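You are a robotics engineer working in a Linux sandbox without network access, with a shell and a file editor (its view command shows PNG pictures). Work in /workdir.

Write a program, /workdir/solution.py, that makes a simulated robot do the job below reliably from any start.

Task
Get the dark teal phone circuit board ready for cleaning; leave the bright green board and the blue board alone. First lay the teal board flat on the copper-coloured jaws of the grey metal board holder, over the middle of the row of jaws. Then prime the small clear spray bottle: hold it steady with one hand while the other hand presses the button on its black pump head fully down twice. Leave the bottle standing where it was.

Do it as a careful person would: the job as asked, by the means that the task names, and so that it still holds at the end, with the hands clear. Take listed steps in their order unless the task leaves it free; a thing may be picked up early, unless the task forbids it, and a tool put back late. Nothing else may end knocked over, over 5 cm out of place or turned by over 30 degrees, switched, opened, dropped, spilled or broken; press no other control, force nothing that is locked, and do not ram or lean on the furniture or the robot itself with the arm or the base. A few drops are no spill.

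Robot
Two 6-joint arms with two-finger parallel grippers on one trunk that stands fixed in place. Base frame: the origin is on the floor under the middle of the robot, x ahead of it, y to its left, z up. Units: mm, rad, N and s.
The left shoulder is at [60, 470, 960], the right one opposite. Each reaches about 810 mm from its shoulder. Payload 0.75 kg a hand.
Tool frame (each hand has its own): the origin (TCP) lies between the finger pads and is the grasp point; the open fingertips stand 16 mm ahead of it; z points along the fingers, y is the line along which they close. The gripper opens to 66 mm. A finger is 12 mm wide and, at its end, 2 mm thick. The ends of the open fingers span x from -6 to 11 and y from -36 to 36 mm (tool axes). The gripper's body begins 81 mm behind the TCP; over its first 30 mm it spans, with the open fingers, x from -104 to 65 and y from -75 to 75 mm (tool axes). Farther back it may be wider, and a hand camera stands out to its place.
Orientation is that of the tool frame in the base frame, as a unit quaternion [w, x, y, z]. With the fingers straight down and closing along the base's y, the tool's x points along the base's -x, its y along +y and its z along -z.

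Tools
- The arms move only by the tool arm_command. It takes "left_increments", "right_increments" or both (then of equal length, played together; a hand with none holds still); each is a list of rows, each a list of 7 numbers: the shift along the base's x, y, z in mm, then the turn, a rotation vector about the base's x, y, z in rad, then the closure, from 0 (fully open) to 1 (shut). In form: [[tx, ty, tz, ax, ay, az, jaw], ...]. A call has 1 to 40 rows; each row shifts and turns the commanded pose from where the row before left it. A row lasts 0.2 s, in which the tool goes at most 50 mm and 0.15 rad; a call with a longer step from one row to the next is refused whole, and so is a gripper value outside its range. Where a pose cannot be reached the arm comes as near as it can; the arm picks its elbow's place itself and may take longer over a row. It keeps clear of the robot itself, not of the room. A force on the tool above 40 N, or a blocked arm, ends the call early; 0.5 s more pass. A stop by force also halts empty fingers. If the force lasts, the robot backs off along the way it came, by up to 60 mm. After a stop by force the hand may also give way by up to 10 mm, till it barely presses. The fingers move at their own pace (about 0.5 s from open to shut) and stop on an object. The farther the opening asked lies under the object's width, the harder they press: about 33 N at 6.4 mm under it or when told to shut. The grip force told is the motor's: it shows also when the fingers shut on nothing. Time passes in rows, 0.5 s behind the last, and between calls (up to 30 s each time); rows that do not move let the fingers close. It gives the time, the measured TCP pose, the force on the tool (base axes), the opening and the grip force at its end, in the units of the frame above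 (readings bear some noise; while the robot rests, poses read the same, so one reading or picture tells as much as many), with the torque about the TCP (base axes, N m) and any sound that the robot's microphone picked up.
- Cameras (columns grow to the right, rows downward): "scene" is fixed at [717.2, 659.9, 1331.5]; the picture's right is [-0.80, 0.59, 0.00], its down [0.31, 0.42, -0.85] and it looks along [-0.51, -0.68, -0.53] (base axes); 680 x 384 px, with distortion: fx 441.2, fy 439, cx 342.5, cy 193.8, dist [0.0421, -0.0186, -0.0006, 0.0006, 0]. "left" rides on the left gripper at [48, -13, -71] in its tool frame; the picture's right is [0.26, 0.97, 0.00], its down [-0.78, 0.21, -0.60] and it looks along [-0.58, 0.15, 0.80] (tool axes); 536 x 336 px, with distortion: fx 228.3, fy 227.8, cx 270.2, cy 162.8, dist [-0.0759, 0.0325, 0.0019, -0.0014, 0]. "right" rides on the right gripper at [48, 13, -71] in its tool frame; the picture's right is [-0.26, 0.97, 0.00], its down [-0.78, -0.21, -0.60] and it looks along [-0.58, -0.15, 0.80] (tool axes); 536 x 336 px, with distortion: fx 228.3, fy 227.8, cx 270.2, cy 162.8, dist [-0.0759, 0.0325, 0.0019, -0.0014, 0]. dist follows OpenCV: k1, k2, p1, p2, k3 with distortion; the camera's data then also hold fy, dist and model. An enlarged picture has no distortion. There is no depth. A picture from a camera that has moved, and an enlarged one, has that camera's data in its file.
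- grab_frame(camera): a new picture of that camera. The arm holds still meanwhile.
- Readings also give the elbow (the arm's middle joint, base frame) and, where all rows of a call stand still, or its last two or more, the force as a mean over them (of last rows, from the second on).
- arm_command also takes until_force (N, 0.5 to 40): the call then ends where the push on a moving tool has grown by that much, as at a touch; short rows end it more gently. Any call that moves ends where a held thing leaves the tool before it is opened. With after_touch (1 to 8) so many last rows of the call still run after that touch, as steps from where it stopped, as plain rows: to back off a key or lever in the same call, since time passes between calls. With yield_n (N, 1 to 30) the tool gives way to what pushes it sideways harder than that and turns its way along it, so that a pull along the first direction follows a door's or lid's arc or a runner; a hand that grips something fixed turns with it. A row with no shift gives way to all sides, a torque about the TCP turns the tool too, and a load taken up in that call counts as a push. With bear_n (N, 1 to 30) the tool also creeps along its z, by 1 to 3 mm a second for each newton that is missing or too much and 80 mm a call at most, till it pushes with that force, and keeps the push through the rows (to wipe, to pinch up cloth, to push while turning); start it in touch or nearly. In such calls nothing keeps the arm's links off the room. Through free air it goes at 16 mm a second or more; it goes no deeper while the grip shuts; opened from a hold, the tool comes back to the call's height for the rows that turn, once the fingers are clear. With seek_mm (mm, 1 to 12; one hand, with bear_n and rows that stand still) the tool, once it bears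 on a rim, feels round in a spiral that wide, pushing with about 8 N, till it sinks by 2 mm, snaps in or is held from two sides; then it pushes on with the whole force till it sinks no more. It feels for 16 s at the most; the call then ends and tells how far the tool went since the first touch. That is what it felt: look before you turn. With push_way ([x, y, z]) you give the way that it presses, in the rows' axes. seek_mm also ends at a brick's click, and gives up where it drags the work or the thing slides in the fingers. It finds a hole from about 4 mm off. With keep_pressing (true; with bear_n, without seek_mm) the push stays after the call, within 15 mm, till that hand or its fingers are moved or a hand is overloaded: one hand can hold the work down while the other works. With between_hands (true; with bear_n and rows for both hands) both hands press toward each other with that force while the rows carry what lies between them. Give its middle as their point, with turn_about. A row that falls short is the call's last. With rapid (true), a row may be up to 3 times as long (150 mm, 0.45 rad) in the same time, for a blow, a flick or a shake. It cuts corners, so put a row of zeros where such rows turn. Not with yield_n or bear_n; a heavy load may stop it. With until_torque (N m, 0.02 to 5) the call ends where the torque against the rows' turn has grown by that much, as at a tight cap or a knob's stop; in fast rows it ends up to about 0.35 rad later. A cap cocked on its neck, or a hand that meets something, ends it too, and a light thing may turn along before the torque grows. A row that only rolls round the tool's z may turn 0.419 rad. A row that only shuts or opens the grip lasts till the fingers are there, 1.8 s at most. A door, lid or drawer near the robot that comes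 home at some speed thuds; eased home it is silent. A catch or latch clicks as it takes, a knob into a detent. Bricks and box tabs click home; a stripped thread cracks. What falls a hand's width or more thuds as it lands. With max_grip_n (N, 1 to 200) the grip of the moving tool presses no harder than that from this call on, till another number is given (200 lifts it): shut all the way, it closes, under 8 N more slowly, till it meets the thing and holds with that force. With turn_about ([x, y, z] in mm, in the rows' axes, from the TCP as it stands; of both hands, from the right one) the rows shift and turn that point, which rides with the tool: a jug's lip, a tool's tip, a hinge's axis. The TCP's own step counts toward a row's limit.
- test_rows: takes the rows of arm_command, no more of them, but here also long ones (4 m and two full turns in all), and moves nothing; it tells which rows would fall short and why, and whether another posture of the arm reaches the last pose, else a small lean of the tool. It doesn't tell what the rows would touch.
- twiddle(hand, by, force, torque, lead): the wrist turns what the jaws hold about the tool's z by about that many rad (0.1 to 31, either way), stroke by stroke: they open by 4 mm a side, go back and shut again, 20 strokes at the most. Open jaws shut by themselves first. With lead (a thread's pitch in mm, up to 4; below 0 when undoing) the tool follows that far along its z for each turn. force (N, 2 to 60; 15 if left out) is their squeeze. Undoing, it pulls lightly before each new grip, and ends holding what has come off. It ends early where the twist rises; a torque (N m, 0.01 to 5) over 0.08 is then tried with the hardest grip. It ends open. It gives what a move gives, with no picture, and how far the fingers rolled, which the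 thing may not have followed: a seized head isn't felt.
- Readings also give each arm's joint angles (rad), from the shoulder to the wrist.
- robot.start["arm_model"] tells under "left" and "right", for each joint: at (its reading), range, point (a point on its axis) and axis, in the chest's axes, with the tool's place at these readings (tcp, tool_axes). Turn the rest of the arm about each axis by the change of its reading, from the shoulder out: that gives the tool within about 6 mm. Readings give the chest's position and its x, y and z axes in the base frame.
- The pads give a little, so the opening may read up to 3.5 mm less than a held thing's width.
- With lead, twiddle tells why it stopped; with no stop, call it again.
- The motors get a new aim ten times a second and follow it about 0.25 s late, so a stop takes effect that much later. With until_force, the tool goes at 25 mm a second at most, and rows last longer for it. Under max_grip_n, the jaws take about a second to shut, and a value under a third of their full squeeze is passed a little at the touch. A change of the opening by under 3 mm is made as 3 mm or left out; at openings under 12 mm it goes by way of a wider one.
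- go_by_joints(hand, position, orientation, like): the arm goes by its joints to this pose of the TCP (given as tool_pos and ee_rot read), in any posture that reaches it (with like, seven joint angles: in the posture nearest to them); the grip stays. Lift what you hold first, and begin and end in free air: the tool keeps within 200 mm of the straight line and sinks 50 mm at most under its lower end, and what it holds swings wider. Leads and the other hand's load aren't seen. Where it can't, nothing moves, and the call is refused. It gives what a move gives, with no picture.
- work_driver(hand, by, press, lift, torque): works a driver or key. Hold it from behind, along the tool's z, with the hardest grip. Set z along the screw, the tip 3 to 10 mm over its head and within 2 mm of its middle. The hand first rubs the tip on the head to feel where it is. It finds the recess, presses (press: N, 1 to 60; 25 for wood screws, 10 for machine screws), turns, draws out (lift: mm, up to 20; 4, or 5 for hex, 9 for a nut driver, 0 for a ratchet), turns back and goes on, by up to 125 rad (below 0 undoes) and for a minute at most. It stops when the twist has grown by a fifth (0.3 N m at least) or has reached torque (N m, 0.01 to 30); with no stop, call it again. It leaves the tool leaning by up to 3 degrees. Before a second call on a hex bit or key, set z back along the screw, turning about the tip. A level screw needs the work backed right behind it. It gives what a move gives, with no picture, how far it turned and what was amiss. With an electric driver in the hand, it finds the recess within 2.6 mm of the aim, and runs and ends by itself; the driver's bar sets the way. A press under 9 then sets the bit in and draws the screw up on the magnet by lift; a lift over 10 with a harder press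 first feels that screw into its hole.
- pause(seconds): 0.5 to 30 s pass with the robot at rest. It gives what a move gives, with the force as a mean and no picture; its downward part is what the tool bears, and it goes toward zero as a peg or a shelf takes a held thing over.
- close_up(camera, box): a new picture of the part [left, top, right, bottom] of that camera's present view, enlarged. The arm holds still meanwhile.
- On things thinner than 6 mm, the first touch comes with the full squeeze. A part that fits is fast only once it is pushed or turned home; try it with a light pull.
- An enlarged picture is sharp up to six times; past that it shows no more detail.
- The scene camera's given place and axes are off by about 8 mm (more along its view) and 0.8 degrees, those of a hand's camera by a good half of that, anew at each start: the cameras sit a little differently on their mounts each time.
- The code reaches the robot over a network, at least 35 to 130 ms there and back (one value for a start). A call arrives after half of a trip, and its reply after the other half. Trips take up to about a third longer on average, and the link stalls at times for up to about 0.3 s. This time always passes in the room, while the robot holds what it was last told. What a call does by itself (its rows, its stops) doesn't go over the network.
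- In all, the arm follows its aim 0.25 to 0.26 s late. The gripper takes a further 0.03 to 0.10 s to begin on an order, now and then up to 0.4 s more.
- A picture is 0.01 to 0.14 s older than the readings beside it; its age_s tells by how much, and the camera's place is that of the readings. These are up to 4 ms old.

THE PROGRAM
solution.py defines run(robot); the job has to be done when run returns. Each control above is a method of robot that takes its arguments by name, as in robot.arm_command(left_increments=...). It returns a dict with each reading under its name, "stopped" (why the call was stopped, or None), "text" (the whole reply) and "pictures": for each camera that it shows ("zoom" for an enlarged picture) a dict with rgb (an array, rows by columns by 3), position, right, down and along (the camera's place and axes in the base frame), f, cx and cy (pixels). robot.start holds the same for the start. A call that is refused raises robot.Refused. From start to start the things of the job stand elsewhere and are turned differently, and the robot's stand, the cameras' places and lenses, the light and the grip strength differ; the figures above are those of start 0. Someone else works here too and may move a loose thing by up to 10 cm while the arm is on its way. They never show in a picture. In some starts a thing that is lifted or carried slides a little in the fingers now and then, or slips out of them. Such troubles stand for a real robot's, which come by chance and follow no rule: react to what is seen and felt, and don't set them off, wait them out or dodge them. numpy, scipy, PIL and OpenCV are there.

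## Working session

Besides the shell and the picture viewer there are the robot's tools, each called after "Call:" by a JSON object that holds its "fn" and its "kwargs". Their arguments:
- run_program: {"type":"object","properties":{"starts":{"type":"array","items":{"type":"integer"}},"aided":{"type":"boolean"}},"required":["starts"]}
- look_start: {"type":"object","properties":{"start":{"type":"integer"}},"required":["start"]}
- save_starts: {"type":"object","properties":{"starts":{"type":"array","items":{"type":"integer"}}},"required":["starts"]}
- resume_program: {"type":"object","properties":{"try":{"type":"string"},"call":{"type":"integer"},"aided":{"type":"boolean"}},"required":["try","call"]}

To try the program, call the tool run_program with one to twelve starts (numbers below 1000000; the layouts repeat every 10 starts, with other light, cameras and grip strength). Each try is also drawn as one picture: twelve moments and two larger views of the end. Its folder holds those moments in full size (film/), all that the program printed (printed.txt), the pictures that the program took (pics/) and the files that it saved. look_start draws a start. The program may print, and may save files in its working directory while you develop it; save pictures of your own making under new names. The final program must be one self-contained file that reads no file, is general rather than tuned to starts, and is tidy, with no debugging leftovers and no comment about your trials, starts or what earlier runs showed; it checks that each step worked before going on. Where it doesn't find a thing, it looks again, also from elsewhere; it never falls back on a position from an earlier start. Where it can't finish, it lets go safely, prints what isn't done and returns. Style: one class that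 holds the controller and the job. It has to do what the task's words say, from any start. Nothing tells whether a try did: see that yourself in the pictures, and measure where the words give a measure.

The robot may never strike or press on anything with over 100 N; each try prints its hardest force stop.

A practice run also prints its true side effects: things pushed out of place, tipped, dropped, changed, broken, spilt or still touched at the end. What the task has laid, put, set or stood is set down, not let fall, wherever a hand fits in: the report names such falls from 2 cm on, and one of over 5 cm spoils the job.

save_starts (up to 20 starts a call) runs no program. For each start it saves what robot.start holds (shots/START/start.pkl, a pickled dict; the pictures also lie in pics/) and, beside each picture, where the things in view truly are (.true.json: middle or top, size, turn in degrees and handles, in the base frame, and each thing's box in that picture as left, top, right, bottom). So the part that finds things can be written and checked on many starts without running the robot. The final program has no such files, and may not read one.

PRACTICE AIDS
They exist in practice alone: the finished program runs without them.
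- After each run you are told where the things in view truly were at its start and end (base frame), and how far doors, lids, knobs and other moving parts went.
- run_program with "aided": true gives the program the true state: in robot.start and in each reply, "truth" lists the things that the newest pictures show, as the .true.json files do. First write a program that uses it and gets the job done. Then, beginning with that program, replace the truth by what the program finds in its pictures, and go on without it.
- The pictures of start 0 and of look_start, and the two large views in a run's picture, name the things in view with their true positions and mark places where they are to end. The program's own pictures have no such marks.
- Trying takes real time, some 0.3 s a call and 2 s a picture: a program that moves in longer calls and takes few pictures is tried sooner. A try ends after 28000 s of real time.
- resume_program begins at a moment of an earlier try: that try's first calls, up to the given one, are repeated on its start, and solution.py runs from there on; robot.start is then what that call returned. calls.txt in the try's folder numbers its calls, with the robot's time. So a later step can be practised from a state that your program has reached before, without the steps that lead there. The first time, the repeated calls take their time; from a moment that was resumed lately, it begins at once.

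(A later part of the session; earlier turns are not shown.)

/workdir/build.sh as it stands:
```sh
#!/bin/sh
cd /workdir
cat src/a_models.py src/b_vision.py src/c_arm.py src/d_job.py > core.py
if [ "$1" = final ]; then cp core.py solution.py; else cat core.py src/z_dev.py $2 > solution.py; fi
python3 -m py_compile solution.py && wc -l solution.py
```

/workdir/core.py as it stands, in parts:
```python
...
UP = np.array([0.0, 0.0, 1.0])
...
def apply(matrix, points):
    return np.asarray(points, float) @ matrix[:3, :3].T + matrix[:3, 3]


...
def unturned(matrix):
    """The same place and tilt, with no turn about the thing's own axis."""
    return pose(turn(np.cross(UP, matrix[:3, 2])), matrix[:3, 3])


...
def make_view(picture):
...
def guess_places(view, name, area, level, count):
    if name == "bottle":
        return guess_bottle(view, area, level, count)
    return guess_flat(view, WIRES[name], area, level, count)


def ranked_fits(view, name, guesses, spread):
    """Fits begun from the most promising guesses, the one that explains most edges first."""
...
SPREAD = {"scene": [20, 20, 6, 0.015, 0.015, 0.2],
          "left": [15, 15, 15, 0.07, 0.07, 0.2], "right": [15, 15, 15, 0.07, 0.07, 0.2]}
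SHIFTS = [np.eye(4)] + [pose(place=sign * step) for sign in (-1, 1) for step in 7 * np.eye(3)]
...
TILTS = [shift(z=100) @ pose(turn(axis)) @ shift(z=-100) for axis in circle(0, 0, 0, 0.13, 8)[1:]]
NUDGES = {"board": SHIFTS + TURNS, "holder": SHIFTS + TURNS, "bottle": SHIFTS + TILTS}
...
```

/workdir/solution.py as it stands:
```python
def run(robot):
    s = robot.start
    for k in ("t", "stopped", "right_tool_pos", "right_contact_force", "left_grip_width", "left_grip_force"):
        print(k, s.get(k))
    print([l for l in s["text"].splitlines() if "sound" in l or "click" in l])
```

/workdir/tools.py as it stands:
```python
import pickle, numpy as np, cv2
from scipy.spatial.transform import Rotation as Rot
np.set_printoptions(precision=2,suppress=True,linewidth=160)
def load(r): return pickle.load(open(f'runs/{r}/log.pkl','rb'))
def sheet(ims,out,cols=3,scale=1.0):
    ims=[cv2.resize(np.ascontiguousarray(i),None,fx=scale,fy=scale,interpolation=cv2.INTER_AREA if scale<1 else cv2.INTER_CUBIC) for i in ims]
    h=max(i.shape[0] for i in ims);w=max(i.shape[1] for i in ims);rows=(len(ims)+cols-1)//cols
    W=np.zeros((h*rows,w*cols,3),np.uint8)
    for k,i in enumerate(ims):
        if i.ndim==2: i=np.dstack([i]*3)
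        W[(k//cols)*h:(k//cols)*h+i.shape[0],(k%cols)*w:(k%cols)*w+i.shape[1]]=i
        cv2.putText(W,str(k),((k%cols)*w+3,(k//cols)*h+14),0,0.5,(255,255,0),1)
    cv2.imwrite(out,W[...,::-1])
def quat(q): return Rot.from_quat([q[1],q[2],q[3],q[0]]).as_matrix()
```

```bash
cd /workdir && cp old/final_candidate_1.py solution.py && md5sum solution.py && cat src/z_dev.py scan.py | cut -c1-170; ls runs/018_start50; python3 scan.py 018 | cut -c1-220 | head -40
```

```text
d3cd154a1f0c432f80bcc208b2703fd5  solution.py


# ======================= development harness (not part of the final program)
import pickle, traceback, time
np.set_printoptions(precision=1, suppress=True, linewidth=200)
LOG, NOTES, MOVES = [], [], []
_ranked, _fit = ranked_fits, fit
def note(*a):
    NOTES.append(' '.join(str(x) for x in a))
def pz(T): return '%s/%s' % (T[:3, 3].round(1), np.degrees(Rotation.from_matrix(T[:3, :3]).as_rotvec()).round(1))
def dz(a, b):
    s = step_between(a, b); return '%s/%s' % (s[:3].round(1), np.degrees(s[3:]).round(1))
def ranked_fits(view, name, guesses, spread, *a, **k):
    out = _ranked(view, name, guesses, spread, *a, **k)
    LOG[-1]['fits'].append(dict(name=name, guess=guesses[0], pose=out[0].pose, match=out[0].match, shown=out[0].shown, clear=np.packbits(view.clear), others=[(f.pose, f.r
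    note('  #%d' % (len(LOG) - 1), LOG[-1]['cam'], name, 'n', len(guesses), 'match %.2f shown %.2f' % (out[0].match, out[0].shown), pz(out[0].pose), 'd', dz(guesses[0], o
    return out
class Spy:
    def __init__(s, robot): s.r = robot; s.start = robot.start; s.Refused = robot.Refused; s.n = 0; s.truth = None
    def __getattr__(s, k):
        def f(**a):
            s.n += 1; r = getattr(s.r, k)(**a)
            if 'left_tool_pos' in r:
                s.last = r
                extra = [l for l in r['text'].split('\n') if l and not l.startswith(('stops so far', 'stopped in', 't:', 'left_', 'right_', 'chest', 'left joints', 'right
                if k in ('arm_command', 'go_by_joints') and (extra or r['stopped']): note('   !', s.n, k, r['t'], r['stopped'], extra, 'F', r['left_contact_force'], r['ri
            if r.get('pictures'): s.pic = list(r['pictures'].values())[0]
            if r.get('truth') is not None: s.truth = r['truth']
            return r
        return f
class Dev(Job):
    last = property(lambda self: getattr(self.robot, '__dict__').get('last', {'t': 0}))
    def follow(self, hand, path, *a, **k):
        arm = self.arms[hand]; w0 = arm.wind.copy(); t0 = self.last['t']
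        reply = super().follow(hand, path, *a, **k); path = np.array(path)
        MOVES.append(dict(hand=hand, path=path, w0=w0, w1=arm.wind.copy(), end=solve(arm, arm.tool, arm.angles), t0=t0, t=self.last['t'], call=self.robot.n, slack=SLACK))
        note('   c%d t%.1f' % (self.robot.n, self.last['t']), hand, 'rows', len(path), 'at', arm.tool[:3, 3].round(1), 'err', dz(forward(arm, path[-1])[0], arm.tool), 'F'
        return reply
    def grip(self, hand, *a, **k):
        super().grip(hand, *a, **k); note(' grip c%d' % self.robot.n, hand, a, 'w', self.arms[hand].opening, self.last[hand + '_grip_force'], 'at', self.arms[hand].tool[:
    def look(self, camera, *a, **k):
        v = super().look(camera, *a, **k); arm = self.arms.get(camera)
        LOG.append(dict(cam=camera, pic=self.robot.pic, pose=v.pose.copy(), tool=arm.tool.copy() if arm else None, opening=arm.opening if arm else None, fits=[], call=sel
        return v
    def calibrate(self, hand):
        arm = self.arms[hand]; m = arm.mount_match; n = len(LOG); super().calibrate(hand)
        if len(LOG) > n: note(' calib #%d' % n, hand, 'match %.2f' % arm.mount_match, dz(arm.given_mount, arm.mount))
    def plan_board(self):
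        p = super().plan_board(); note(' plan', p.hand, 'lean', np.degrees(np.arcsin(p.grip[0, 2])).round(), 'toolx', p.grip[0, 0].round(), 'end', p.seat[0, 0].round()); 
    def check_load(self):
        try: super().check_load()
        finally:
            if self.load: note(' load w', self.arms[self.load.hand].opening, 'tips in board', apply(inverse(self.load.pose), [[TIP_X, y, TIP_Z] for y in (-25, 25)]).ravel
    def let_go(self):
        import sys
        if sys.exc_info()[0]: note(' RECOVER', traceback.format_exc().strip().split('\n')[-1], [f.name for f in traceback.extract_tb(sys.exc_info()[2])][1:5])
        super().let_go()
    def plan_pinch(self, grip):
        r = super().plan_pinch(grip); note(' pinch', (r[0] @ inverse(grip))[:2, 3], r[1:]); return r
    def board_lies_well(self, plan):
        r = super().board_lies_well(plan); seat = inverse(self.places['holder']) @ self.places['board']
        note(' SEAT', r, seat[:3, 3], 'tilt %.1f yaw %.1f' % (np.degrees(tilt_of(seat)), np.degrees(np.arcsin(seat[1, 0])))); return r
    def press_button(self, plan):
        note(' PRESS top', (self.places['bottle'] @ plan.press)[:3, 3], 'elbow %.2f' % self.arms[plan.presser].angles[2], 'lean %.0f' % np.degrees(np.arccos(-plan.press[2
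def run(robot):
    job = Dev(Spy(robot))
    try: job.run()
    except Exception: traceback.print_exc(); note(traceback.format_exc())
    finally:
        pickle.dump(LOG, open('log.pkl', 'wb')); pickle.dump(MOVES, open('moves.pkl', 'wb')); open('notes.txt', 'w').write('\n'.join(NOTES) + '\n')
import re,glob,sys,numpy as np
for f in sorted(glob.glob('runs/%s_start*/notes.txt'%sys.argv[1])):
    T=open(f).read(); L=T.split('\n')
    F=[np.linalg.norm(np.array(m.split(),float)) for m in re.findall(r"\] F \[([^],]*)\]\n",T)]
    m=lambda c,n:min([float(x) for x in re.findall(r'%s %s n (?:7|13|15) match (\S+)'%(c,n),T)] or [9])
    cal=re.findall(r'calib #\d+ (\w)\w+ match (\S+)',T)
    seats=re.findall(r'SEAT True \[(.*?)\] tilt (\S+)',T)
    tips=[np.array(x.split(),float)[[2,5]].max() for x in re.findall(r'tips in board \[(.*?)\]',T)]
    P=[]
    for blk in T.split(' PRESS top')[1:]:
        top=float(blk.split(']')[0].split()[-1]); z=[];click=None
        for l in blk.split('\n')[1:]:
            if 'click' in l and '!' in l: click=len(z)
            g=re.match(r'\s+c\d+ t\S+ right rows (\d+) at \[(.*?)\].* F \[(.*?)\]',l)
            if g:
                if click is not None and len(z)>click+5 or (click is not None and int(g.group(1))>3): break
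                z.append((float(g.group(2).split()[2]),float(g.group(3).split()[2])))
        P.append('-' if click is None else 'clk%.0fN+%.1f(%.1f)%.0fN'%(z[click][1],z[click][0]-z[-1][0],z[-3][0]-z[-1][0],z[-1][1]))
    print(f[9:16],'Fmax %.0f'%max(F),'m b%.2f h%.2f l%.2f r%.2f'%(m('left','board'),m('left','holder'),m('left','bottle'),m('right','bottle')),''.join(a+b[1:] for a,b in 
calls.txt
film
film.png
log.pkl
moves.pkl
notes.txt
pics
printed.txt
solution.py
start49 Fmax 32 m b0.93 h0.74 l0.75 r0.59 l.98r.74r.95 tilt ['0.9', '1.0'] tip 0.4 clk17N+1.0(-0.1)29N clk16N+2.4(0.7)27N e ['1.00'] R 0
start50 Fmax 29 m b0.88 h0.73 l0.71 r0.64 l.97r.98 tilt ['1.4', '1.3'] tip 0.2 clk15N+2.7(0.8)22N clk16N+2.5(1.4)19N e ['1.01'] R 0
start51 Fmax 33 m b0.93 h0.72 l0.74 r0.77 l.01r.91 tilt ['0.9', '1.3'] tip 0.8 clk14N+1.3(0.0)28N clk13N+1.6(-0.1)24N e ['1.07'] R 1
start52 Fmax 37 m b0.04 h0.77 l0.68 r0.77 l.00r.95 tilt ['1.7', '0.7'] tip 1.8 clk17N+1.6(0.1)31N clk17N+1.7(0.6)22N e ['0.94'] R 1
start53 Fmax 32 m b0.09 h0.79 l0.72 r0.78 l.99r.95 tilt ['0.8', '1.3'] tip 0.1 clk14N+2.1(-0.1)28N clk14N+1.4(0.0)30N e ['1.31'] R 1
start54 Fmax 34 m b0.91 h0.76 l0.73 r0.74 l.00r.97 tilt ['0.4', '1.5'] tip -0.7 clk17N+1.3(0.0)33N clk14N+1.9(0.2)32N e ['1.33'] R 0
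start55 Fmax 34 m b0.87 h0.79 l0.71 r0.71 l.00r.97 tilt ['0.5', '1.1'] tip 1.6 clk16N+2.6(1.1)27N clk17N+1.9(0.3)24N e ['0.93'] R 0
start56 Fmax 32 m b0.69 h0.75 l0.68 r0.77 l.00r.95 tilt ['1.6', '1.3'] tip 2.4 clk15N+1.5(0.1)21N clk12N+1.9(0.2)24N e ['0.96'] R 0
```

```bash
cd /workdir && ./build.sh
```

```text
1148 solution.py
```

Call:
{"fn": "run_program", "kwargs": {"starts": [1069]}}

```text
start 1069: the program ran to its end; ended at 290 s after 193 calls; force stops 0; side effects: none; picture: runs/023_start1069/film.png
truly, at the start (base frame, mm): phone mainboard middle [512.0, 283.0, 742.0], turned -22.0 degrees; board holder jaws top [471.0, 50.0, 760.0], turned -90.0 degrees; small spray bottle middle [430.0, -100.0, 792.0], turned -90.0 degrees; spray button middle [430.0, -100.0, 865.0], slid to -0.0 (shut 0.0, open 4.0); chip clamp slider middle [423.0, 95.0, 757.0], slid to 0.0 (shut 0.0, open 20.0); spray pump head middle [430.0, -100.0, 800.0], turned -90.0 degrees; chip clamp lever middle [419.0, 33.0, 757.0], turned to 0.0 degrees (shut 0.0, open 80.0); left holder jaw middle [471.0, 79.0, 757.0], slid to 0.0 (shut -4.0, open 16.0); holder screw knob middle [471.0, 93.0, 751.0], turned to 0.0 degrees (shut -480.0, open 1920.0); circuit board holder middle [451.0, 50.0, 752.0], turned -90.0 degrees; right holder jaw middle [471.0, 21.0, 757.0], slid to -0.0 (shut -4.0, open 16.0); cotton swab middle [638.0, 279.0, 742.0], turned -138.0 degrees
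truly, at the end (base frame, mm): phone mainboard middle [472.0, 50.0, 766.0], turned 90.0 degrees; board holder jaws top [471.0, 50.0, 760.0], turned -90.0 degrees; small spray bottle middle [428.0, -101.0, 792.0], turned -90.0 degrees; spray button middle [428.0, -101.0, 865.0], slid to -0.0 (shut 0.0, open 4.0); chip clamp slider middle [423.0, 95.0, 757.0], slid to 0.0 (shut 0.0, open 20.0); spray pump head middle [428.0, -101.0, 800.0], turned -90.0 degrees; chip clamp lever middle [419.0, 33.0, 757.0], turned to 0.0 degrees (shut 0.0, open 80.0); left holder jaw middle [471.0, 79.0, 757.0], slid to 0.0 (shut -4.0, open 16.0); holder screw knob middle [471.0, 93.0, 751.0], turned to 0.0 degrees (shut -480.0, open 1920.0); circuit board holder middle [451.0, 50.0, 752.0], turned -90.0 degrees; right holder jaw middle [471.0, 21.0, 757.0], slid to 0.0 (shut -4.0, open 16.0); cotton swab middle [638.0, 279.0, 742.0], turned -138.0 degrees
truly, parts that move: spray button slides from 0 (shut) to 4 (open) mm: -0 at the start, -0 to 4.4 on the way, -0 at the end; chip clamp slider slides from 0 (shut) to 20 (open) mm: 0 at the start, 0 to 0 on the way, 0 at the end; chip clamp lever turns from 0 (shut) to 80 (open) degrees: 0 at the start, 0 to 0 on the way, 0 at the end; left holder jaw slides from -4 (shut) to 16 (open) mm: 0 at the start, 0 to 0 on the way, 0 at the end; holder screw knob turns from -480 (shut) to 1920 (open) degrees: 0 at the start, 0 to 0 on the way, 0 at the end; right holder jaw slides from -4 (shut) to 16 (open) mm: -0 at the start, -0 to -0 on the way, 0 at the end
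Letting go, since a move was stopped: stopped in row 4 (left hand): the held thing left the tool; the commanded pose is now the measured one.
Letting go, since a move was stopped: stopped in row 14 (left hand): the held thing left the tool; the commanded pose is now the measured one.
Done: the teal board lies on the holder and the bottle is primed.
```

```bash
cd /workdir && cp old/final_candidate_1.py solution.py; cat runs/020_start1069/calls.txt | awk '{printf "%s:%s:%s  ", $1,$2,substr($4,1,5)} END{print ""}' | fold -w 200; ls runs/020_start1069/pics | grep png | tr '\n' ' '; echo; grep -n -i "bottle\|calib" runs/023_start1069/notes.txt | cut -c1-200
```

```text
1:0.1:grab_  2:2.7:close  3:3.4:grab_  4:4.1:close  5:4.6:grab_  6:5.4:close  7:8.7:go_by  8:11.3:arm_c  9:11.3:close  10:17.9:grab_  11:18.7:close  12:23.2:arm_c  13:24.6:go_by  14:26.8:arm_c  15:26.
8:grab_  16:27.8:close  17:30.2:arm_c  18:30.2:close  19:34.0:arm_c  20:35.4:go_by  21:38.5:arm_c  22:39.6:arm_c  23:39.7:close  24:41.6:arm_c  25:41.6:close  26:42.0:grab_  27:42.7:close  28:44.8:arm
_c  29:49.0:arm_c  30:50.6:go_by  31:52.9:arm_c  32:53.0:grab_  33:53.6:close  34:57.6:arm_c  35:60.2:go_by  36:62.2:arm_c  37:63.3:arm_c  38:63.4:grab_  39:64.1:close  40:66.7:arm_c  41:66.7:close  4
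2:70.1:arm_c  43:72.6:go_by  44:75.7:arm_c  45:76.9:arm_c  46:76.9:close  47:78.9:arm_c  48:80.1:arm_c  49:80.1:close  50:81.6:arm_c  51:82.8:arm_c  52:83.9:arm_c  53:85.1:arm_c  54:85.1:close  55:86.
6:arm_c  56:87.8:arm_c  57:89.5:arm_c  58:90.9:arm_c  59:92.0:arm_c  60:92.1:close  61:99.7:arm_c  62:100.8:arm_c  63:104.4:arm_c  64:104.4:close  65:104.9:close  66:106.5:arm_c  67:106.6:close  68:10
8.1:arm_c  69:109.3:arm_c  70:111.5:arm_c  71:113.2:arm_c  72:116.8:arm_c  73:116.9:grab_  74:117.6:close  75:119.2:grab_  76:120.0:close  77:120.5:close  78:123.2:arm_c  79:125.9:go_by  80:127.5:arm_
c  81:130.0:go_by  82:130.0:close  83:135.1:grab_  84:138.5:close  85:140.2:go_by  86:142.9:arm_c  87:143.0:grab_  88:146.8:close  89:148.8:arm_c  90:148.9:close  91:151.0:arm_c  92:151.0:close  93:15
3.1:arm_c  94:154.2:arm_c  95:154.3:close  96:157.5:arm_c  97:159.0:arm_c  98:161.2:arm_c  99:161.2:close  100:163.1:arm_c  101:163.1:close  102:163.6:grab_  103:167.1:close  104:169.4:arm_c  105:170.
9:arm_c  106:173.1:arm_c  107:176.1:arm_c  108:179.1:arm_c  109:181.0:arm_c  110:181.1:close  111:186.7:grab_  112:190.2:close  113:191.9:go_by  114:194.5:arm_c  115:194.5:grab_  116:198.4:close  117:
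201.1:arm_c  118:201.1:close  119:203.1:arm_c  120:203.2:close  121:205.2:arm_c  122:206.4:arm_c  123:207.7:arm_c  124:207.7:close  125:210.9:arm_c  126:212.5:arm_c  127:214.5:arm_c  128:214.5:close  
129:216.5:arm_c  130:216.6:close  131:218.2:arm_c  132:219.3:arm_c  133:220.5:arm_c  134:221.7:arm_c  135:221.7:close  136:223.3:arm_c  137:224.7:arm_c  138:225.8:arm_c  139:227.0:arm_c  140:228.1:arm
_c  141:229.3:arm_c  142:230.4:arm_c  143:231.6:arm_c  144:232.7:arm_c  145:233.9:arm_c  146:235.6:arm_c  147:236.8:arm_c  148:238.1:arm_c  149:238.2:close  150:239.8:arm_c  151:240.9:arm_c  152:242.1
:arm_c  153:243.2:arm_c  154:244.4:arm_c  155:245.6:arm_c  156:246.7:arm_c  157:247.8:arm_c  158:249.0:arm_c  159:250.2:arm_c  160:251.4:arm_c  161:253.1:arm_c  162:254.9:arm_c  163:256.4:arm_c  164:2
57.8:arm_c  165:260.5:arm_c  166:260.6:close  167:262.6:arm_c  168:265.2:go_by  169:266.5:arm_c  170:270.1:arm_c  171:273.1:go_by  172:275.4:arm_c  173:275.5:grab_  174:276.1:close  175:278.8:arm_c  1
76:278.8:grab_  177:279.6:close  178:280.0:close  179:282.7:arm_c  180:284.7:go_by  181:286.1:arm_c  
000_left.png 000_right.png 000_scene.png 001_scene.png 002_zoom.png 003_scene.png 004_zoom.png 005_scene.png 006_zoom.png 010_zoom.png 011_left.png 013_zoom.png 018_left.png 019_zoom.png 022_zoom.png 028_zoom.png 031_zoom.png 032_left.png 033_zoom.png 039_left.png 040_zoom.png 047_left.png 048_zoom.png 050_zoom.png 057_zoom.png 060_zoom.png 066_zoom.png 073_zoom.png 078_zoom.png 079_zoom.png 082_zoom.png 089_left.png 090_zoom.png 091_left.png 093_zoom.png 094_zoom.png 100_zoom.png 101_right.png 103_zoom.png 107_left.png 108_zoom.png 110_zoom.png 113_zoom.png 116_zoom.png 121_zoom.png 123_zoom.png 124_right.png 125_zoom.png 134_zoom.png 135_right.png 136_zoom.png 140_left.png 141_zoom.png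 144_zoom.png 146_zoom.png 150_zoom.png 155_zoom.png 157_zoom.png 162_zoom.png 178_zoom.png 196_zoom.png 204_left.png 205_zoom.png 207_left.png 208_zoom.png 210_zoom.png 
1:  #0 scene bottle n 8 match 0.97 shown 1.00 [ 451.1 -103.1  737.5]/[ 0.1  0.1 -1.7] d [-0.9  0.9 -2.5]/[ 0.1  0.1 -1.7]
2:  #1 scene bottle n 15 match 0.88 shown 1.00 [ 446.4 -103.2  731. ]/[ 0.2 -0.6 -2.7] d [0.71, 0.7, 0.69, 0.63, 0.54]
9: calib #6 left match 0.99 [-4.1 -2.4  6.2]/[ 0.2  0.2 -0.4]
131: calib #41 right match 0.86 [ 3.9 -0.4 -3.3]/[0.1 0.2 0.1]
132:  #42 right bottle n 52 match 0.67 shown 1.00 [ 452.9 -126.9  733.2]/[-1.5 -2.3  1.4] d [0.53, 0.53, 0.53, 0.53, 0.52]
133:  #43 right bottle n 15 match 0.62 shown 1.00 [ 454.4 -128.2  735.5]/[-2.2 -3.4  4.1] d [0.5, 0.49, 0.49, 0.33, 0.14]
135:  #44 left bottle n 52 match 0.67 shown 0.72 [ 420.9 -112.9  742.9]/[-2.1  0.5 -5.4] d [0.5, 0.5, 0.5, 0.5, 0.45]
136:  #45 left bottle n 15 match 0.67 shown 0.75 [ 419.5 -112.5  743.1]/[-1.8  1.5 -7.7] d [0.5, 0.5, 0.48, 0.46, 0.44]
138:  #46 left bottle n 15 match 0.77 shown 0.77 [ 422.4 -111.6  742.8]/[-1.7  0.5  2.7] d [0.58, 0.58, 0.57, 0.57, 0.57]
140:  #47 left bottle n 15 match 0.73 shown 0.77 [ 422.9 -110.   742.9]/[-1.2  0.8 -0.2] d [0.55, 0.54, 0.54, 0.54, 0.53]
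144:  #48 left bottle n 15 match 0.72 shown 0.77 [ 423.3 -108.2  742.3]/[-1.1  0.6  3.1] d [0.54, 0.54, 0.53, 0.53, 0.53]
148:  #49 right bottle n 15 match 0.46 shown 1.00 [ 453.4 -133.2  727.1]/[-5.2 -3.2 -3.9] d [0.37, 0.37, 0.37, 0.34, 0.32]
150:  #50 right bottle n 15 match 0.43 shown 1.00 [ 444.5 -113.2  732.2]/[ 6.4  1.7 -1. ] d [0.34, 0.34, 0.29, 0.27, 0.26]
151:  #51 right bottle n 52 match 0.73 shown 0.89 [ 444.5 -113.6  730.6]/[-0.8 -3.3  6.2] d [0.57, 0.57, 0.57, 0.56, 0.56]
152:  #52 right bottle n 15 match 0.73 shown 0.88 [ 444.9 -113.6  732.5]/[-0.5 -3.6  5.1] d [0.57, 0.57, 0.56, 0.47, 0.42]
154:  #53 right bottle n 15 match 0.77 shown 0.96 [ 450.1 -127.5  733.4]/[ -8.1  -7.2 -11.6] d [0.61, 0.57, 0.56, 0.56, 0.56]
157:  #54 right bottle n 15 match 0.76 shown 0.94 [ 446.3 -111.4  734.3]/[-0.5 -4.9  2.4] d [0.6, 0.59, 0.59, 0.47, 0.44]
172:  #55 right bottle n 15 match 0.80 shown 0.88 [ 448.4 -126.   734.9]/[-9.1 -5.6 -1.8] d [0.62, 0.52, 0.52, 0.52, 0.51]
191: calib #56 right match 0.96 [ 4.  -0.5 -3.4]/[-0.   0.2  0.1]
192:  #57 right bottle n 15 match 0.44 shown 1.00 [ 443.2 -111.   714.4]/[-1.5 -1.8  1.8] d [0.35, 0.33, 0.29, 0.25, 0.23]
193:  #58 right bottle n 52 match 0.77 shown 1.00 [ 448.3 -120.7  733.4]/[-1.8 -2.5 -1.2] d [0.61, 0.61, 0.61, 0.61, 0.6]
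194:  #59 right bottle n 15 match 0.77 shown 1.00 [ 453.5 -133.1  733.1]/[-9.5 -5.7 -0.1] d [0.62, 0.51, 0.5, 0.49, 0.31]
```

```bash
cd /workdir && python3 - <<'E'
import re,glob,numpy as np
from scipy.spatial.transform import Rotation as R
allm=[]
for f in sorted(glob.glob('runs/01[789]_start*/notes.txt')+glob.glob('runs/023*/notes.txt')):
    rows=[]
    for l in open(f):
        m=re.match(r'\s+#(\d+) (left|right) bottle n (\d+) match (\S+) shown (\S+) \[(.*?)\]/\[(.*?)\]',l)
        if m:
            p=np.array(m[6].split(),float); r=np.radians(np.array(m[7].split(),float))
            rows.append((int(m[1]),m[2],int(m[3]),float(m[4]),p+R.from_rotvec(r).apply([0,0,120])))
    for i,r in enumerate(rows):
        if r[2]<=15:
            allm.append(r[3])
            if r[3]<0.63:
                nxt=[q for q in rows[i+1:] if q[1]==r[1] and q[3]>=0.63]
                print(f[5:18],r[:4],r[4].round(0), 'next good', (nxt[0][0],(nxt[0][4]-r[4]).round(0)) if nxt else None)
print(len(allm),np.percentile(allm,[1,5,10,25,50,75]))
E
cat show.py | head -30
```

```text
017_start49/n (26, 'right', 7, 0.52) [ 447. -125.  861.] next good (37, array([ 1.,  1., -2.]))
017_start49/n (32, 'right', 7, 0.61) [ 439. -119.  851.] next good (37, array([ 9., -5.,  7.]))
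017_start49/n (33, 'right', 7, 0.55) [ 439. -115.  852.] next good (37, array([ 9., -8.,  7.]))
017_start49/n (34, 'right', 7, 0.54) [ 435. -113.  854.] next good (37, array([ 12., -11.,   4.]))
017_start49/n (35, 'right', 7, 0.56) [ 435. -112.  855.] next good (37, array([ 13., -12.,   3.]))
017_start49/n (38, 'right', 7, 0.53) [ 447. -124.  858.] next good (49, array([-13.,  11.,  -2.]))
017_start49/n (44, 'right', 7, 0.4) [ 439. -132.  871.] next good (49, array([ -5.,  20., -15.]))
017_start49/n (46, 'right', 7, 0.6) [ 436. -119.  850.] next good (49, array([-2.,  7.,  5.]))
017_start49/n (47, 'right', 7, 0.57) [ 438. -115.  855.] next good (49, array([-4.,  3.,  1.]))
017_start49/n (48, 'right', 7, 0.62) [ 435. -113.  857.] next good (49, array([-1.,  1., -1.]))
017_start49/n (50, 'right', 7, 0.6) [ 435. -109.  854.] next good (52, array([ 7., -5.,  0.]))
017_start49/n (51, 'right', 7, 0.36) [ 437. -123.  855.] next good (52, array([ 5.,  8., -1.]))
018_start49/n (38, 'right', 15, 0.59) [ 447. -107.  837.] next good None
023_start1069 (43, 'right', 15, 0.62) [ 447. -124.  855.] next good (51, array([-10.,  12.,  -5.]))
023_start1069 (49, 'right', 15, 0.46) [ 447. -122.  846.] next good (51, array([-10.,  10.,   4.]))
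023_start1069 (50, 'right', 15, 0.43) [ 448. -127.  851.] next good (51, array([-10.,  14.,  -1.]))
023_start1069 (57, 'right', 15, 0.44) [ 439. -108.  834.] next good (58, array([ 4., -9., 19.]))
237 [0.4336 0.598  0.67   0.72   0.77   0.82  ]
"""show.py RUN idx...  -> pics/a.png with fitted wires"""
import sys
from tools import *
from core import *
def view_of(e):
    v=make_view(e['pic']); v.pose=e['pose']
    if e['fits']: v.clear=np.unpackbits(e['fits'][-1]['clear'])[:v.clear.size].reshape(v.clear.shape)
    return v
def draw(e,k=None,wires=True):
    v=view_of(e); im=v.rgb.copy()
    cs,_=cv2.findContours((1-v.clear).astype(np.uint8),cv2.RETR_LIST,cv2.CHAIN_APPROX_SIMPLE); cv2.drawContours(im,cs,-1,(0,160,255),1)
    for f in e['fits'] if wires else []:
        if f['name'] in BOUNDS:
            for p in project(v,apply(f['pose'],wire_of(f['name'],v,f['pose']).points)): cv2.circle(im,tuple(np.round(p).astype(int)),0,(255,0,0),-1)
    cv2.putText(im,f"#{k} "+' '.join('%.2f'%f['match'] for f in e['fits']),(25,14),0,0.5,(255,255,0),1)
    return im
if __name__=='__main__':
    L=load(sys.argv[1]); idx=[int(a) for a in sys.argv[2:]] or range(len(L))
    ims=[draw(L[k],k) for k in idx]; ims=[cv2.resize(i,(536,round(i.shape[0]*536/i.shape[1])),interpolation=cv2.INTER_AREA) for i in ims]
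    sheet(ims,'pics/a.png',cols=3 if len(ims)<10 else 4,scale=1 if len(ims)<10 else 0.8)
```

```bash
cd /workdir && ls runs | grep 023; python3 show.py 023_start1069 43 49 50 52 53 54 55 57 59 2>&1 | tail -3; sed -n 128,156p runs/023_start1069/notes.txt | cut -c1-190
```

```text
023_start1069
 SEAT True [-0.9  0.8 25. ] tilt 1.3 yaw -0.3
   c116 t175.0 left rows 9 at [427.4  90.6 952.6] err [ 1.6 -1.9 -2.4]/[ 0.1  0.2 -0.1] F [-0.1  0.  -9.2]
   c118 t179.5 left rows 5 at [382.8   0.5 953.2] err [ 0.3  0.4 -1.8]/[ 0.   0.3 -0.1] F [ 4.1 -7.6 -9.8]
 calib #41 right match 0.86 [ 3.9 -0.4 -3.3]/[0.1 0.2 0.1]
  #42 right bottle n 52 match 0.67 shown 1.00 [ 452.9 -126.9  733.2]/[-1.5 -2.3  1.4] d [0.53, 0.53, 0.53, 0.53, 0.52]
  #43 right bottle n 15 match 0.62 shown 1.00 [ 454.4 -128.2  735.5]/[-2.2 -3.4  4.1] d [0.5, 0.49, 0.49, 0.33, 0.14]
   c124 t193.9 left rows 9 at [396.3 -47.6 854.9] err [-1.6  1.5 -0.1]/[ 0.4  0.2 -0.3] F [-7.1 11.7  8.5]
  #44 left bottle n 52 match 0.67 shown 0.72 [ 420.9 -112.9  742.9]/[-2.1  0.5 -5.4] d [0.5, 0.5, 0.5, 0.5, 0.45]
  #45 left bottle n 15 match 0.67 shown 0.75 [ 419.5 -112.5  743.1]/[-1.8  1.5 -7.7] d [0.5, 0.5, 0.48, 0.46, 0.44]
   c127 t199.6 left rows 5 at [386.1 -53.3 837.2] err [0.9 0.6 1.3]/[-0.5 -0.7  0.1] F [-7.3 12.8  7.2]
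  #46 left bottle n 15 match 0.77 shown 0.77 [ 422.4 -111.6  742.8]/[-1.7  0.5  2.7] d [0.58, 0.58, 0.57, 0.57, 0.57]
   c129 t201.6 left rows 5 at [403.8 -80.  825.3] err [-0.3  1.4 -1.6]/[-0.2  0.2  0.3] F [-9.5 13.1  6.9]
  #47 left bottle n 15 match 0.73 shown 0.77 [ 422.9 -110.   742.9]/[-1.2  0.8 -0.2] d [0.55, 0.54, 0.54, 0.54, 0.53]
   c131 t203.7 left rows 5 at [ 423.9 -110.7  816.5] err [ 0.2 -1.3 -1.8]/[0.2 0.1 0.2] F [-9.4 16.6  6.7]
   c132 t204.8 left rows 3 at [ 425.  -109.8  815.9] err [ 1.3 -0.4 -2.4]/[0.4 0.3 0.1] F [  8.9 -16.1 -12.3]
   c133 t206.0 left rows 3 at [ 422.5 -108.5  814.6] err [-1.2  0.9 -3.8]/[0.2 0.6 0.1] F [ 11.2 -17.2 -12.3]
  #48 left bottle n 15 match 0.72 shown 0.77 [ 423.3 -108.2  742.3]/[-1.1  0.6  3.1] d [0.54, 0.54, 0.53, 0.53, 0.53]
 grip c135 left (0, 10.0) w 34.9 8.9 at [ 421.8 -109.   816.4]
 grip c136 right (0,) w 0.0 16.6 at [ 434.5 -115.4  970.4]
   c137 t212.6 right rows 6 at [ 439.8 -119.6  934.4] err [-1.7 -0.7  1.5]/[-0.1  0.   0. ] F [1.5 0.3 5.2]
  #49 right bottle n 15 match 0.46 shown 1.00 [ 453.4 -133.2  727.1]/[-5.2 -3.2 -3.9] d [0.37, 0.37, 0.37, 0.34, 0.32]
   c139 t214.6 right rows 5 at [ 441.2 -118.2  899.9] err [-1.7 -0.2  0.8]/[-0.   0.1  0.2] F [3.4 3.2 5.8]
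  #50 right bottle n 15 match 0.43 shown 1.00 [ 444.5 -113.2  732.2]/[ 6.4  1.7 -1. ] d [0.34, 0.34, 0.29, 0.27, 0.26]
  #51 right bottle n 52 match 0.73 shown 0.89 [ 444.5 -113.6  730.6]/[-0.8 -3.3  6.2] d [0.57, 0.57, 0.57, 0.56, 0.56]
  #52 right bottle n 15 match 0.73 shown 0.88 [ 444.9 -113.6  732.5]/[-0.5 -3.6  5.1] d [0.57, 0.57, 0.56, 0.47, 0.42]
   c143 t220.1 right rows 4 at [ 432.1 -110.   904.3] err [-0.8  0.2 -0.8]/[ 0.1 -0.1  0.2] F [17.7 16.9  0.5]
  #53 right bottle n 15 match 0.77 shown 0.96 [ 450.1 -127.5  733.4]/[ -8.1  -7.2 -11.6] d [0.61, 0.57, 0.56, 0.56, 0.56]
   c145 t222.0 right rows 4 at [ 432.6 -106.7  892.6] err [-0.8  0.1  1.5]/[ 0.2  0.2 -0.2] F [1.6 0.8 5.3]
   c146 t223.1 right rows 3 at [ 432.3 -106.8  890.4] err [-1.1 -0.  -0.7]/[ 0.2  0.2 -0.2] F [3.9 3.6 6.7]
```

View /workdir/pics/a.png

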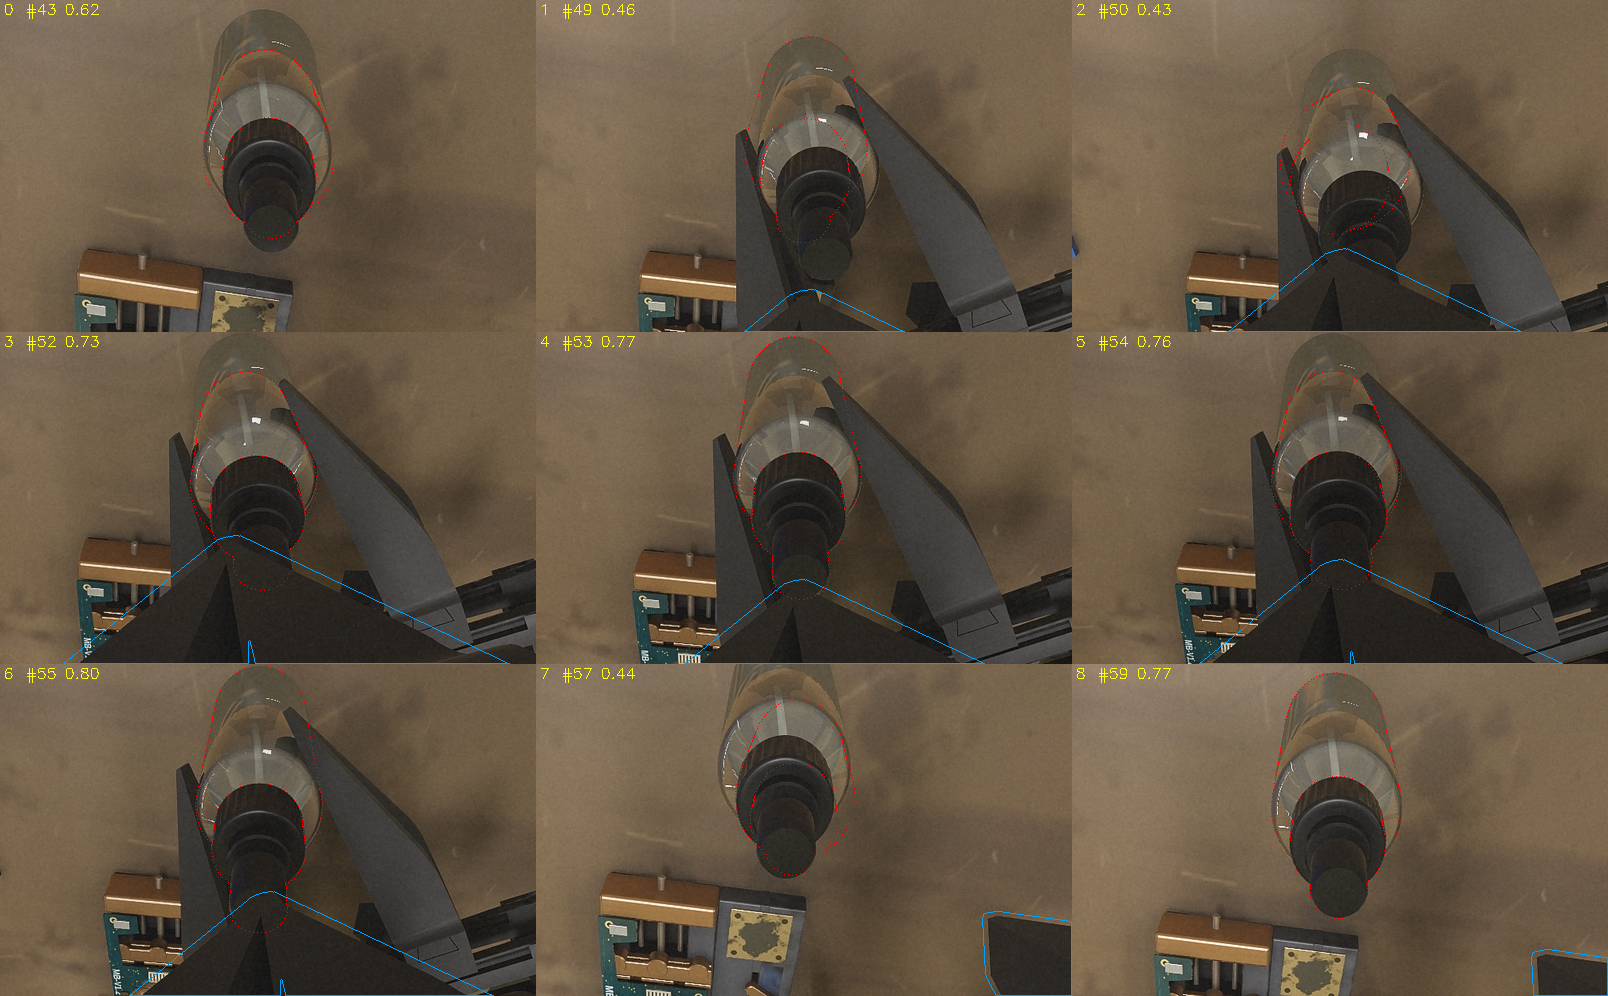

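```bash
cd /workdir && ./build.sh final >/dev/null && nproc && cat tools.py | head -20 && cat > climb.py <<'E'
import glob,pickle,sys,time
from multiprocessing import Pool
from core import *
cv2.setNumThreads(1)
def view_of(e):
    v=make_view(e['pic']); v.pose=e['pose']
    v.clear=np.unpackbits(e['fits'][-1]['clear'])[:v.clear.size].reshape(v.clear.shape)
    return v
def head(p): return apply(p,120*UP)
def work(f):
    out=[]
    for k,e in enumerate(pickle.load(open(f,'rb'))):
        if e['cam']=='scene' or not e['fits'] or e['fits'][0]['name']!='bottle' or 'dist' in e['pic'] and np.any(e['pic']['dist']): continue
        v=view_of(e); g=e['fits'][0]['guess']; sp=SPREAD[e['cam']]
        rf=lambda gs: ranked_fits(v,'bottle',gs,sp)[0]
        t=time.process_time(); a=rf([g@n for n in NUDGES['bottle']]); ta=time.process_time()-t
        t=time.process_time(); b=a
        for _ in range(3):
            c=rf([unturned(b.pose)@n for n in NUDGES['bottle']])
            if c.rank<b.rank+0.01: break
            b=c
        tb=time.process_time()-t
        t=time.process_time(); c=rf([g@s@n for s in SHIFTS for n in [np.eye(4)]+TILTS]); tc=time.process_time()-t
        t=time.process_time(); x,y,z=g[:3,3]
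        gs=[q for l in z+np.arange(-24,25,3) for q in guess_places(v,'bottle',(x-40,x+40,y-40,y+40),l,2)]
        d=rf(gs); d2=rf([unturned(d.pose)@n for n in NUDGES['bottle']]); d=max((a,d,d2),key=lambda q:q.rank); td=time.process_time()-t
        out.append((f[5:18],k,e['cam'],[(q.match,q.rank,head(q.pose)) for q in (a,b,c,d)],(ta,tb,tc,td)))
    return out
if __name__=='__main__':
    fs=sorted(glob.glob('runs/01[789]_start*/log.pkl')+glob.glob('runs/023*/log.pkl'))
    R=sum(Pool(4).map(work,fs,1),[])
    pickle.dump(R,open('climb.pkl','wb'))
    print(len(R),np.mean([r[4] for r in R],0))
    for r in R:
        best=max(r[3],key=lambda q:q[1]); d=[np.linalg.norm(q[2]-best[2]) for q in r[3]]
        if max(d)>3: print(r[:3],' '.join('%.2f/%4.1f'%(q[0],x) for q,x in zip(r[3],d)))
E
OMP_NUM_THREADS=1 OPENBLAS_NUM_THREADS=1 timeout 570 python3 climb.py
```

```text
2
import pickle, numpy as np, cv2
from scipy.spatial.transform import Rotation as Rot
np.set_printoptions(precision=2,suppress=True,linewidth=160)
def load(r): return pickle.load(open(f'runs/{r}/log.pkl','rb'))
def sheet(ims,out,cols=3,scale=1.0):
    ims=[cv2.resize(np.ascontiguousarray(i),None,fx=scale,fy=scale,interpolation=cv2.INTER_AREA if scale<1 else cv2.INTER_CUBIC) for i in ims]
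    h=max(i.shape[0] for i in ims);w=max(i.shape[1] for i in ims);rows=(len(ims)+cols-1)//cols
    W=np.zeros((h*rows,w*cols,3),np.uint8)
    for k,i in enumerate(ims):
        if i.ndim==2: i=np.dstack([i]*3)
        W[(k//cols)*h:(k//cols)*h+i.shape[0],(k%cols)*w:(k%cols)*w+i.shape[1]]=i
        cv2.putText(W,str(k),((k%cols)*w+3,(k//cols)*h+14),0,0.5,(255,255,0),1)
    cv2.imwrite(out,W[...,::-1])
def quat(q): return Rot.from_quat([q[1],q[2],q[3],q[0]]).as_matrix()
```

```bash
cd /workdir && pkill -f climb.py; sed -i "s|        v=view_of(e); g=|        if e['fits'][0]['match']>=0.66 and k%7: continue\n        v=view_of(e); g=|; s|Pool(4)|Pool(2)|" climb.py && sed -i "s|if max(d)>3: print|if max(d)>3 or r[3][0][0]<0.66: print|" climb.py && OMP_NUM_THREADS=1 OPENBLAS_NUM_THREADS=1 timeout 570 python3 climb.py
```

```text
60 [0.42462184 0.59323171 1.40973427 2.34612327]
('017_start45/l', 31, 'left') 0.63/ 0.4 0.65/ 0.0 0.65/ 0.3 0.65/ 0.5
('017_start46/l', 44, 'right') 0.67/ 2.4 0.67/ 2.4 0.66/ 3.4 0.73/ 0.0
('017_start49/l', 32, 'right') 0.61/ 7.3 0.61/ 7.3 0.66/ 0.6 0.66/ 0.0
('017_start49/l', 34, 'right') 0.54/ 4.9 0.74/ 0.1 0.74/ 0.0 0.74/ 0.0
('017_start49/l', 38, 'right') 0.68/ 0.8 0.90/ 0.0 0.68/ 0.8 0.84/ 4.5
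('017_start49/l', 44, 'right') 0.40/22.2 0.66/ 0.0 0.40/22.2 0.63/ 8.1
('017_start49/l', 46, 'right') 0.60/ 4.2 0.76/ 0.0 0.66/ 2.0 0.60/ 4.2
('017_start49/l', 51, 'right') 0.43/ 6.6 0.55/26.0 0.50/18.8 0.75/ 0.0
('018_start49/l', 38, 'right') 0.59/24.3 0.59/24.3 0.61/43.8 0.97/ 0.0
('018_start50/l', 36, 'right') 0.64/ 2.7 0.87/ 0.2 0.90/ 1.0 0.92/ 0.0
('023_start1069', 43, 'right') 0.62/ 6.1 0.78/ 1.0 0.85/ 0.0 0.82/ 1.4
('023_start1069', 49, 'right') 0.46/10.5 0.48/10.6 0.54/10.2 0.74/ 0.0
('023_start1069', 50, 'right') 0.43/17.3 0.72/ 0.8 0.52/14.3 0.75/ 0.0
('023_start1069', 57, 'right') 0.44/17.8 0.63/34.1 0.46/ 4.9 0.78/ 0.0
```

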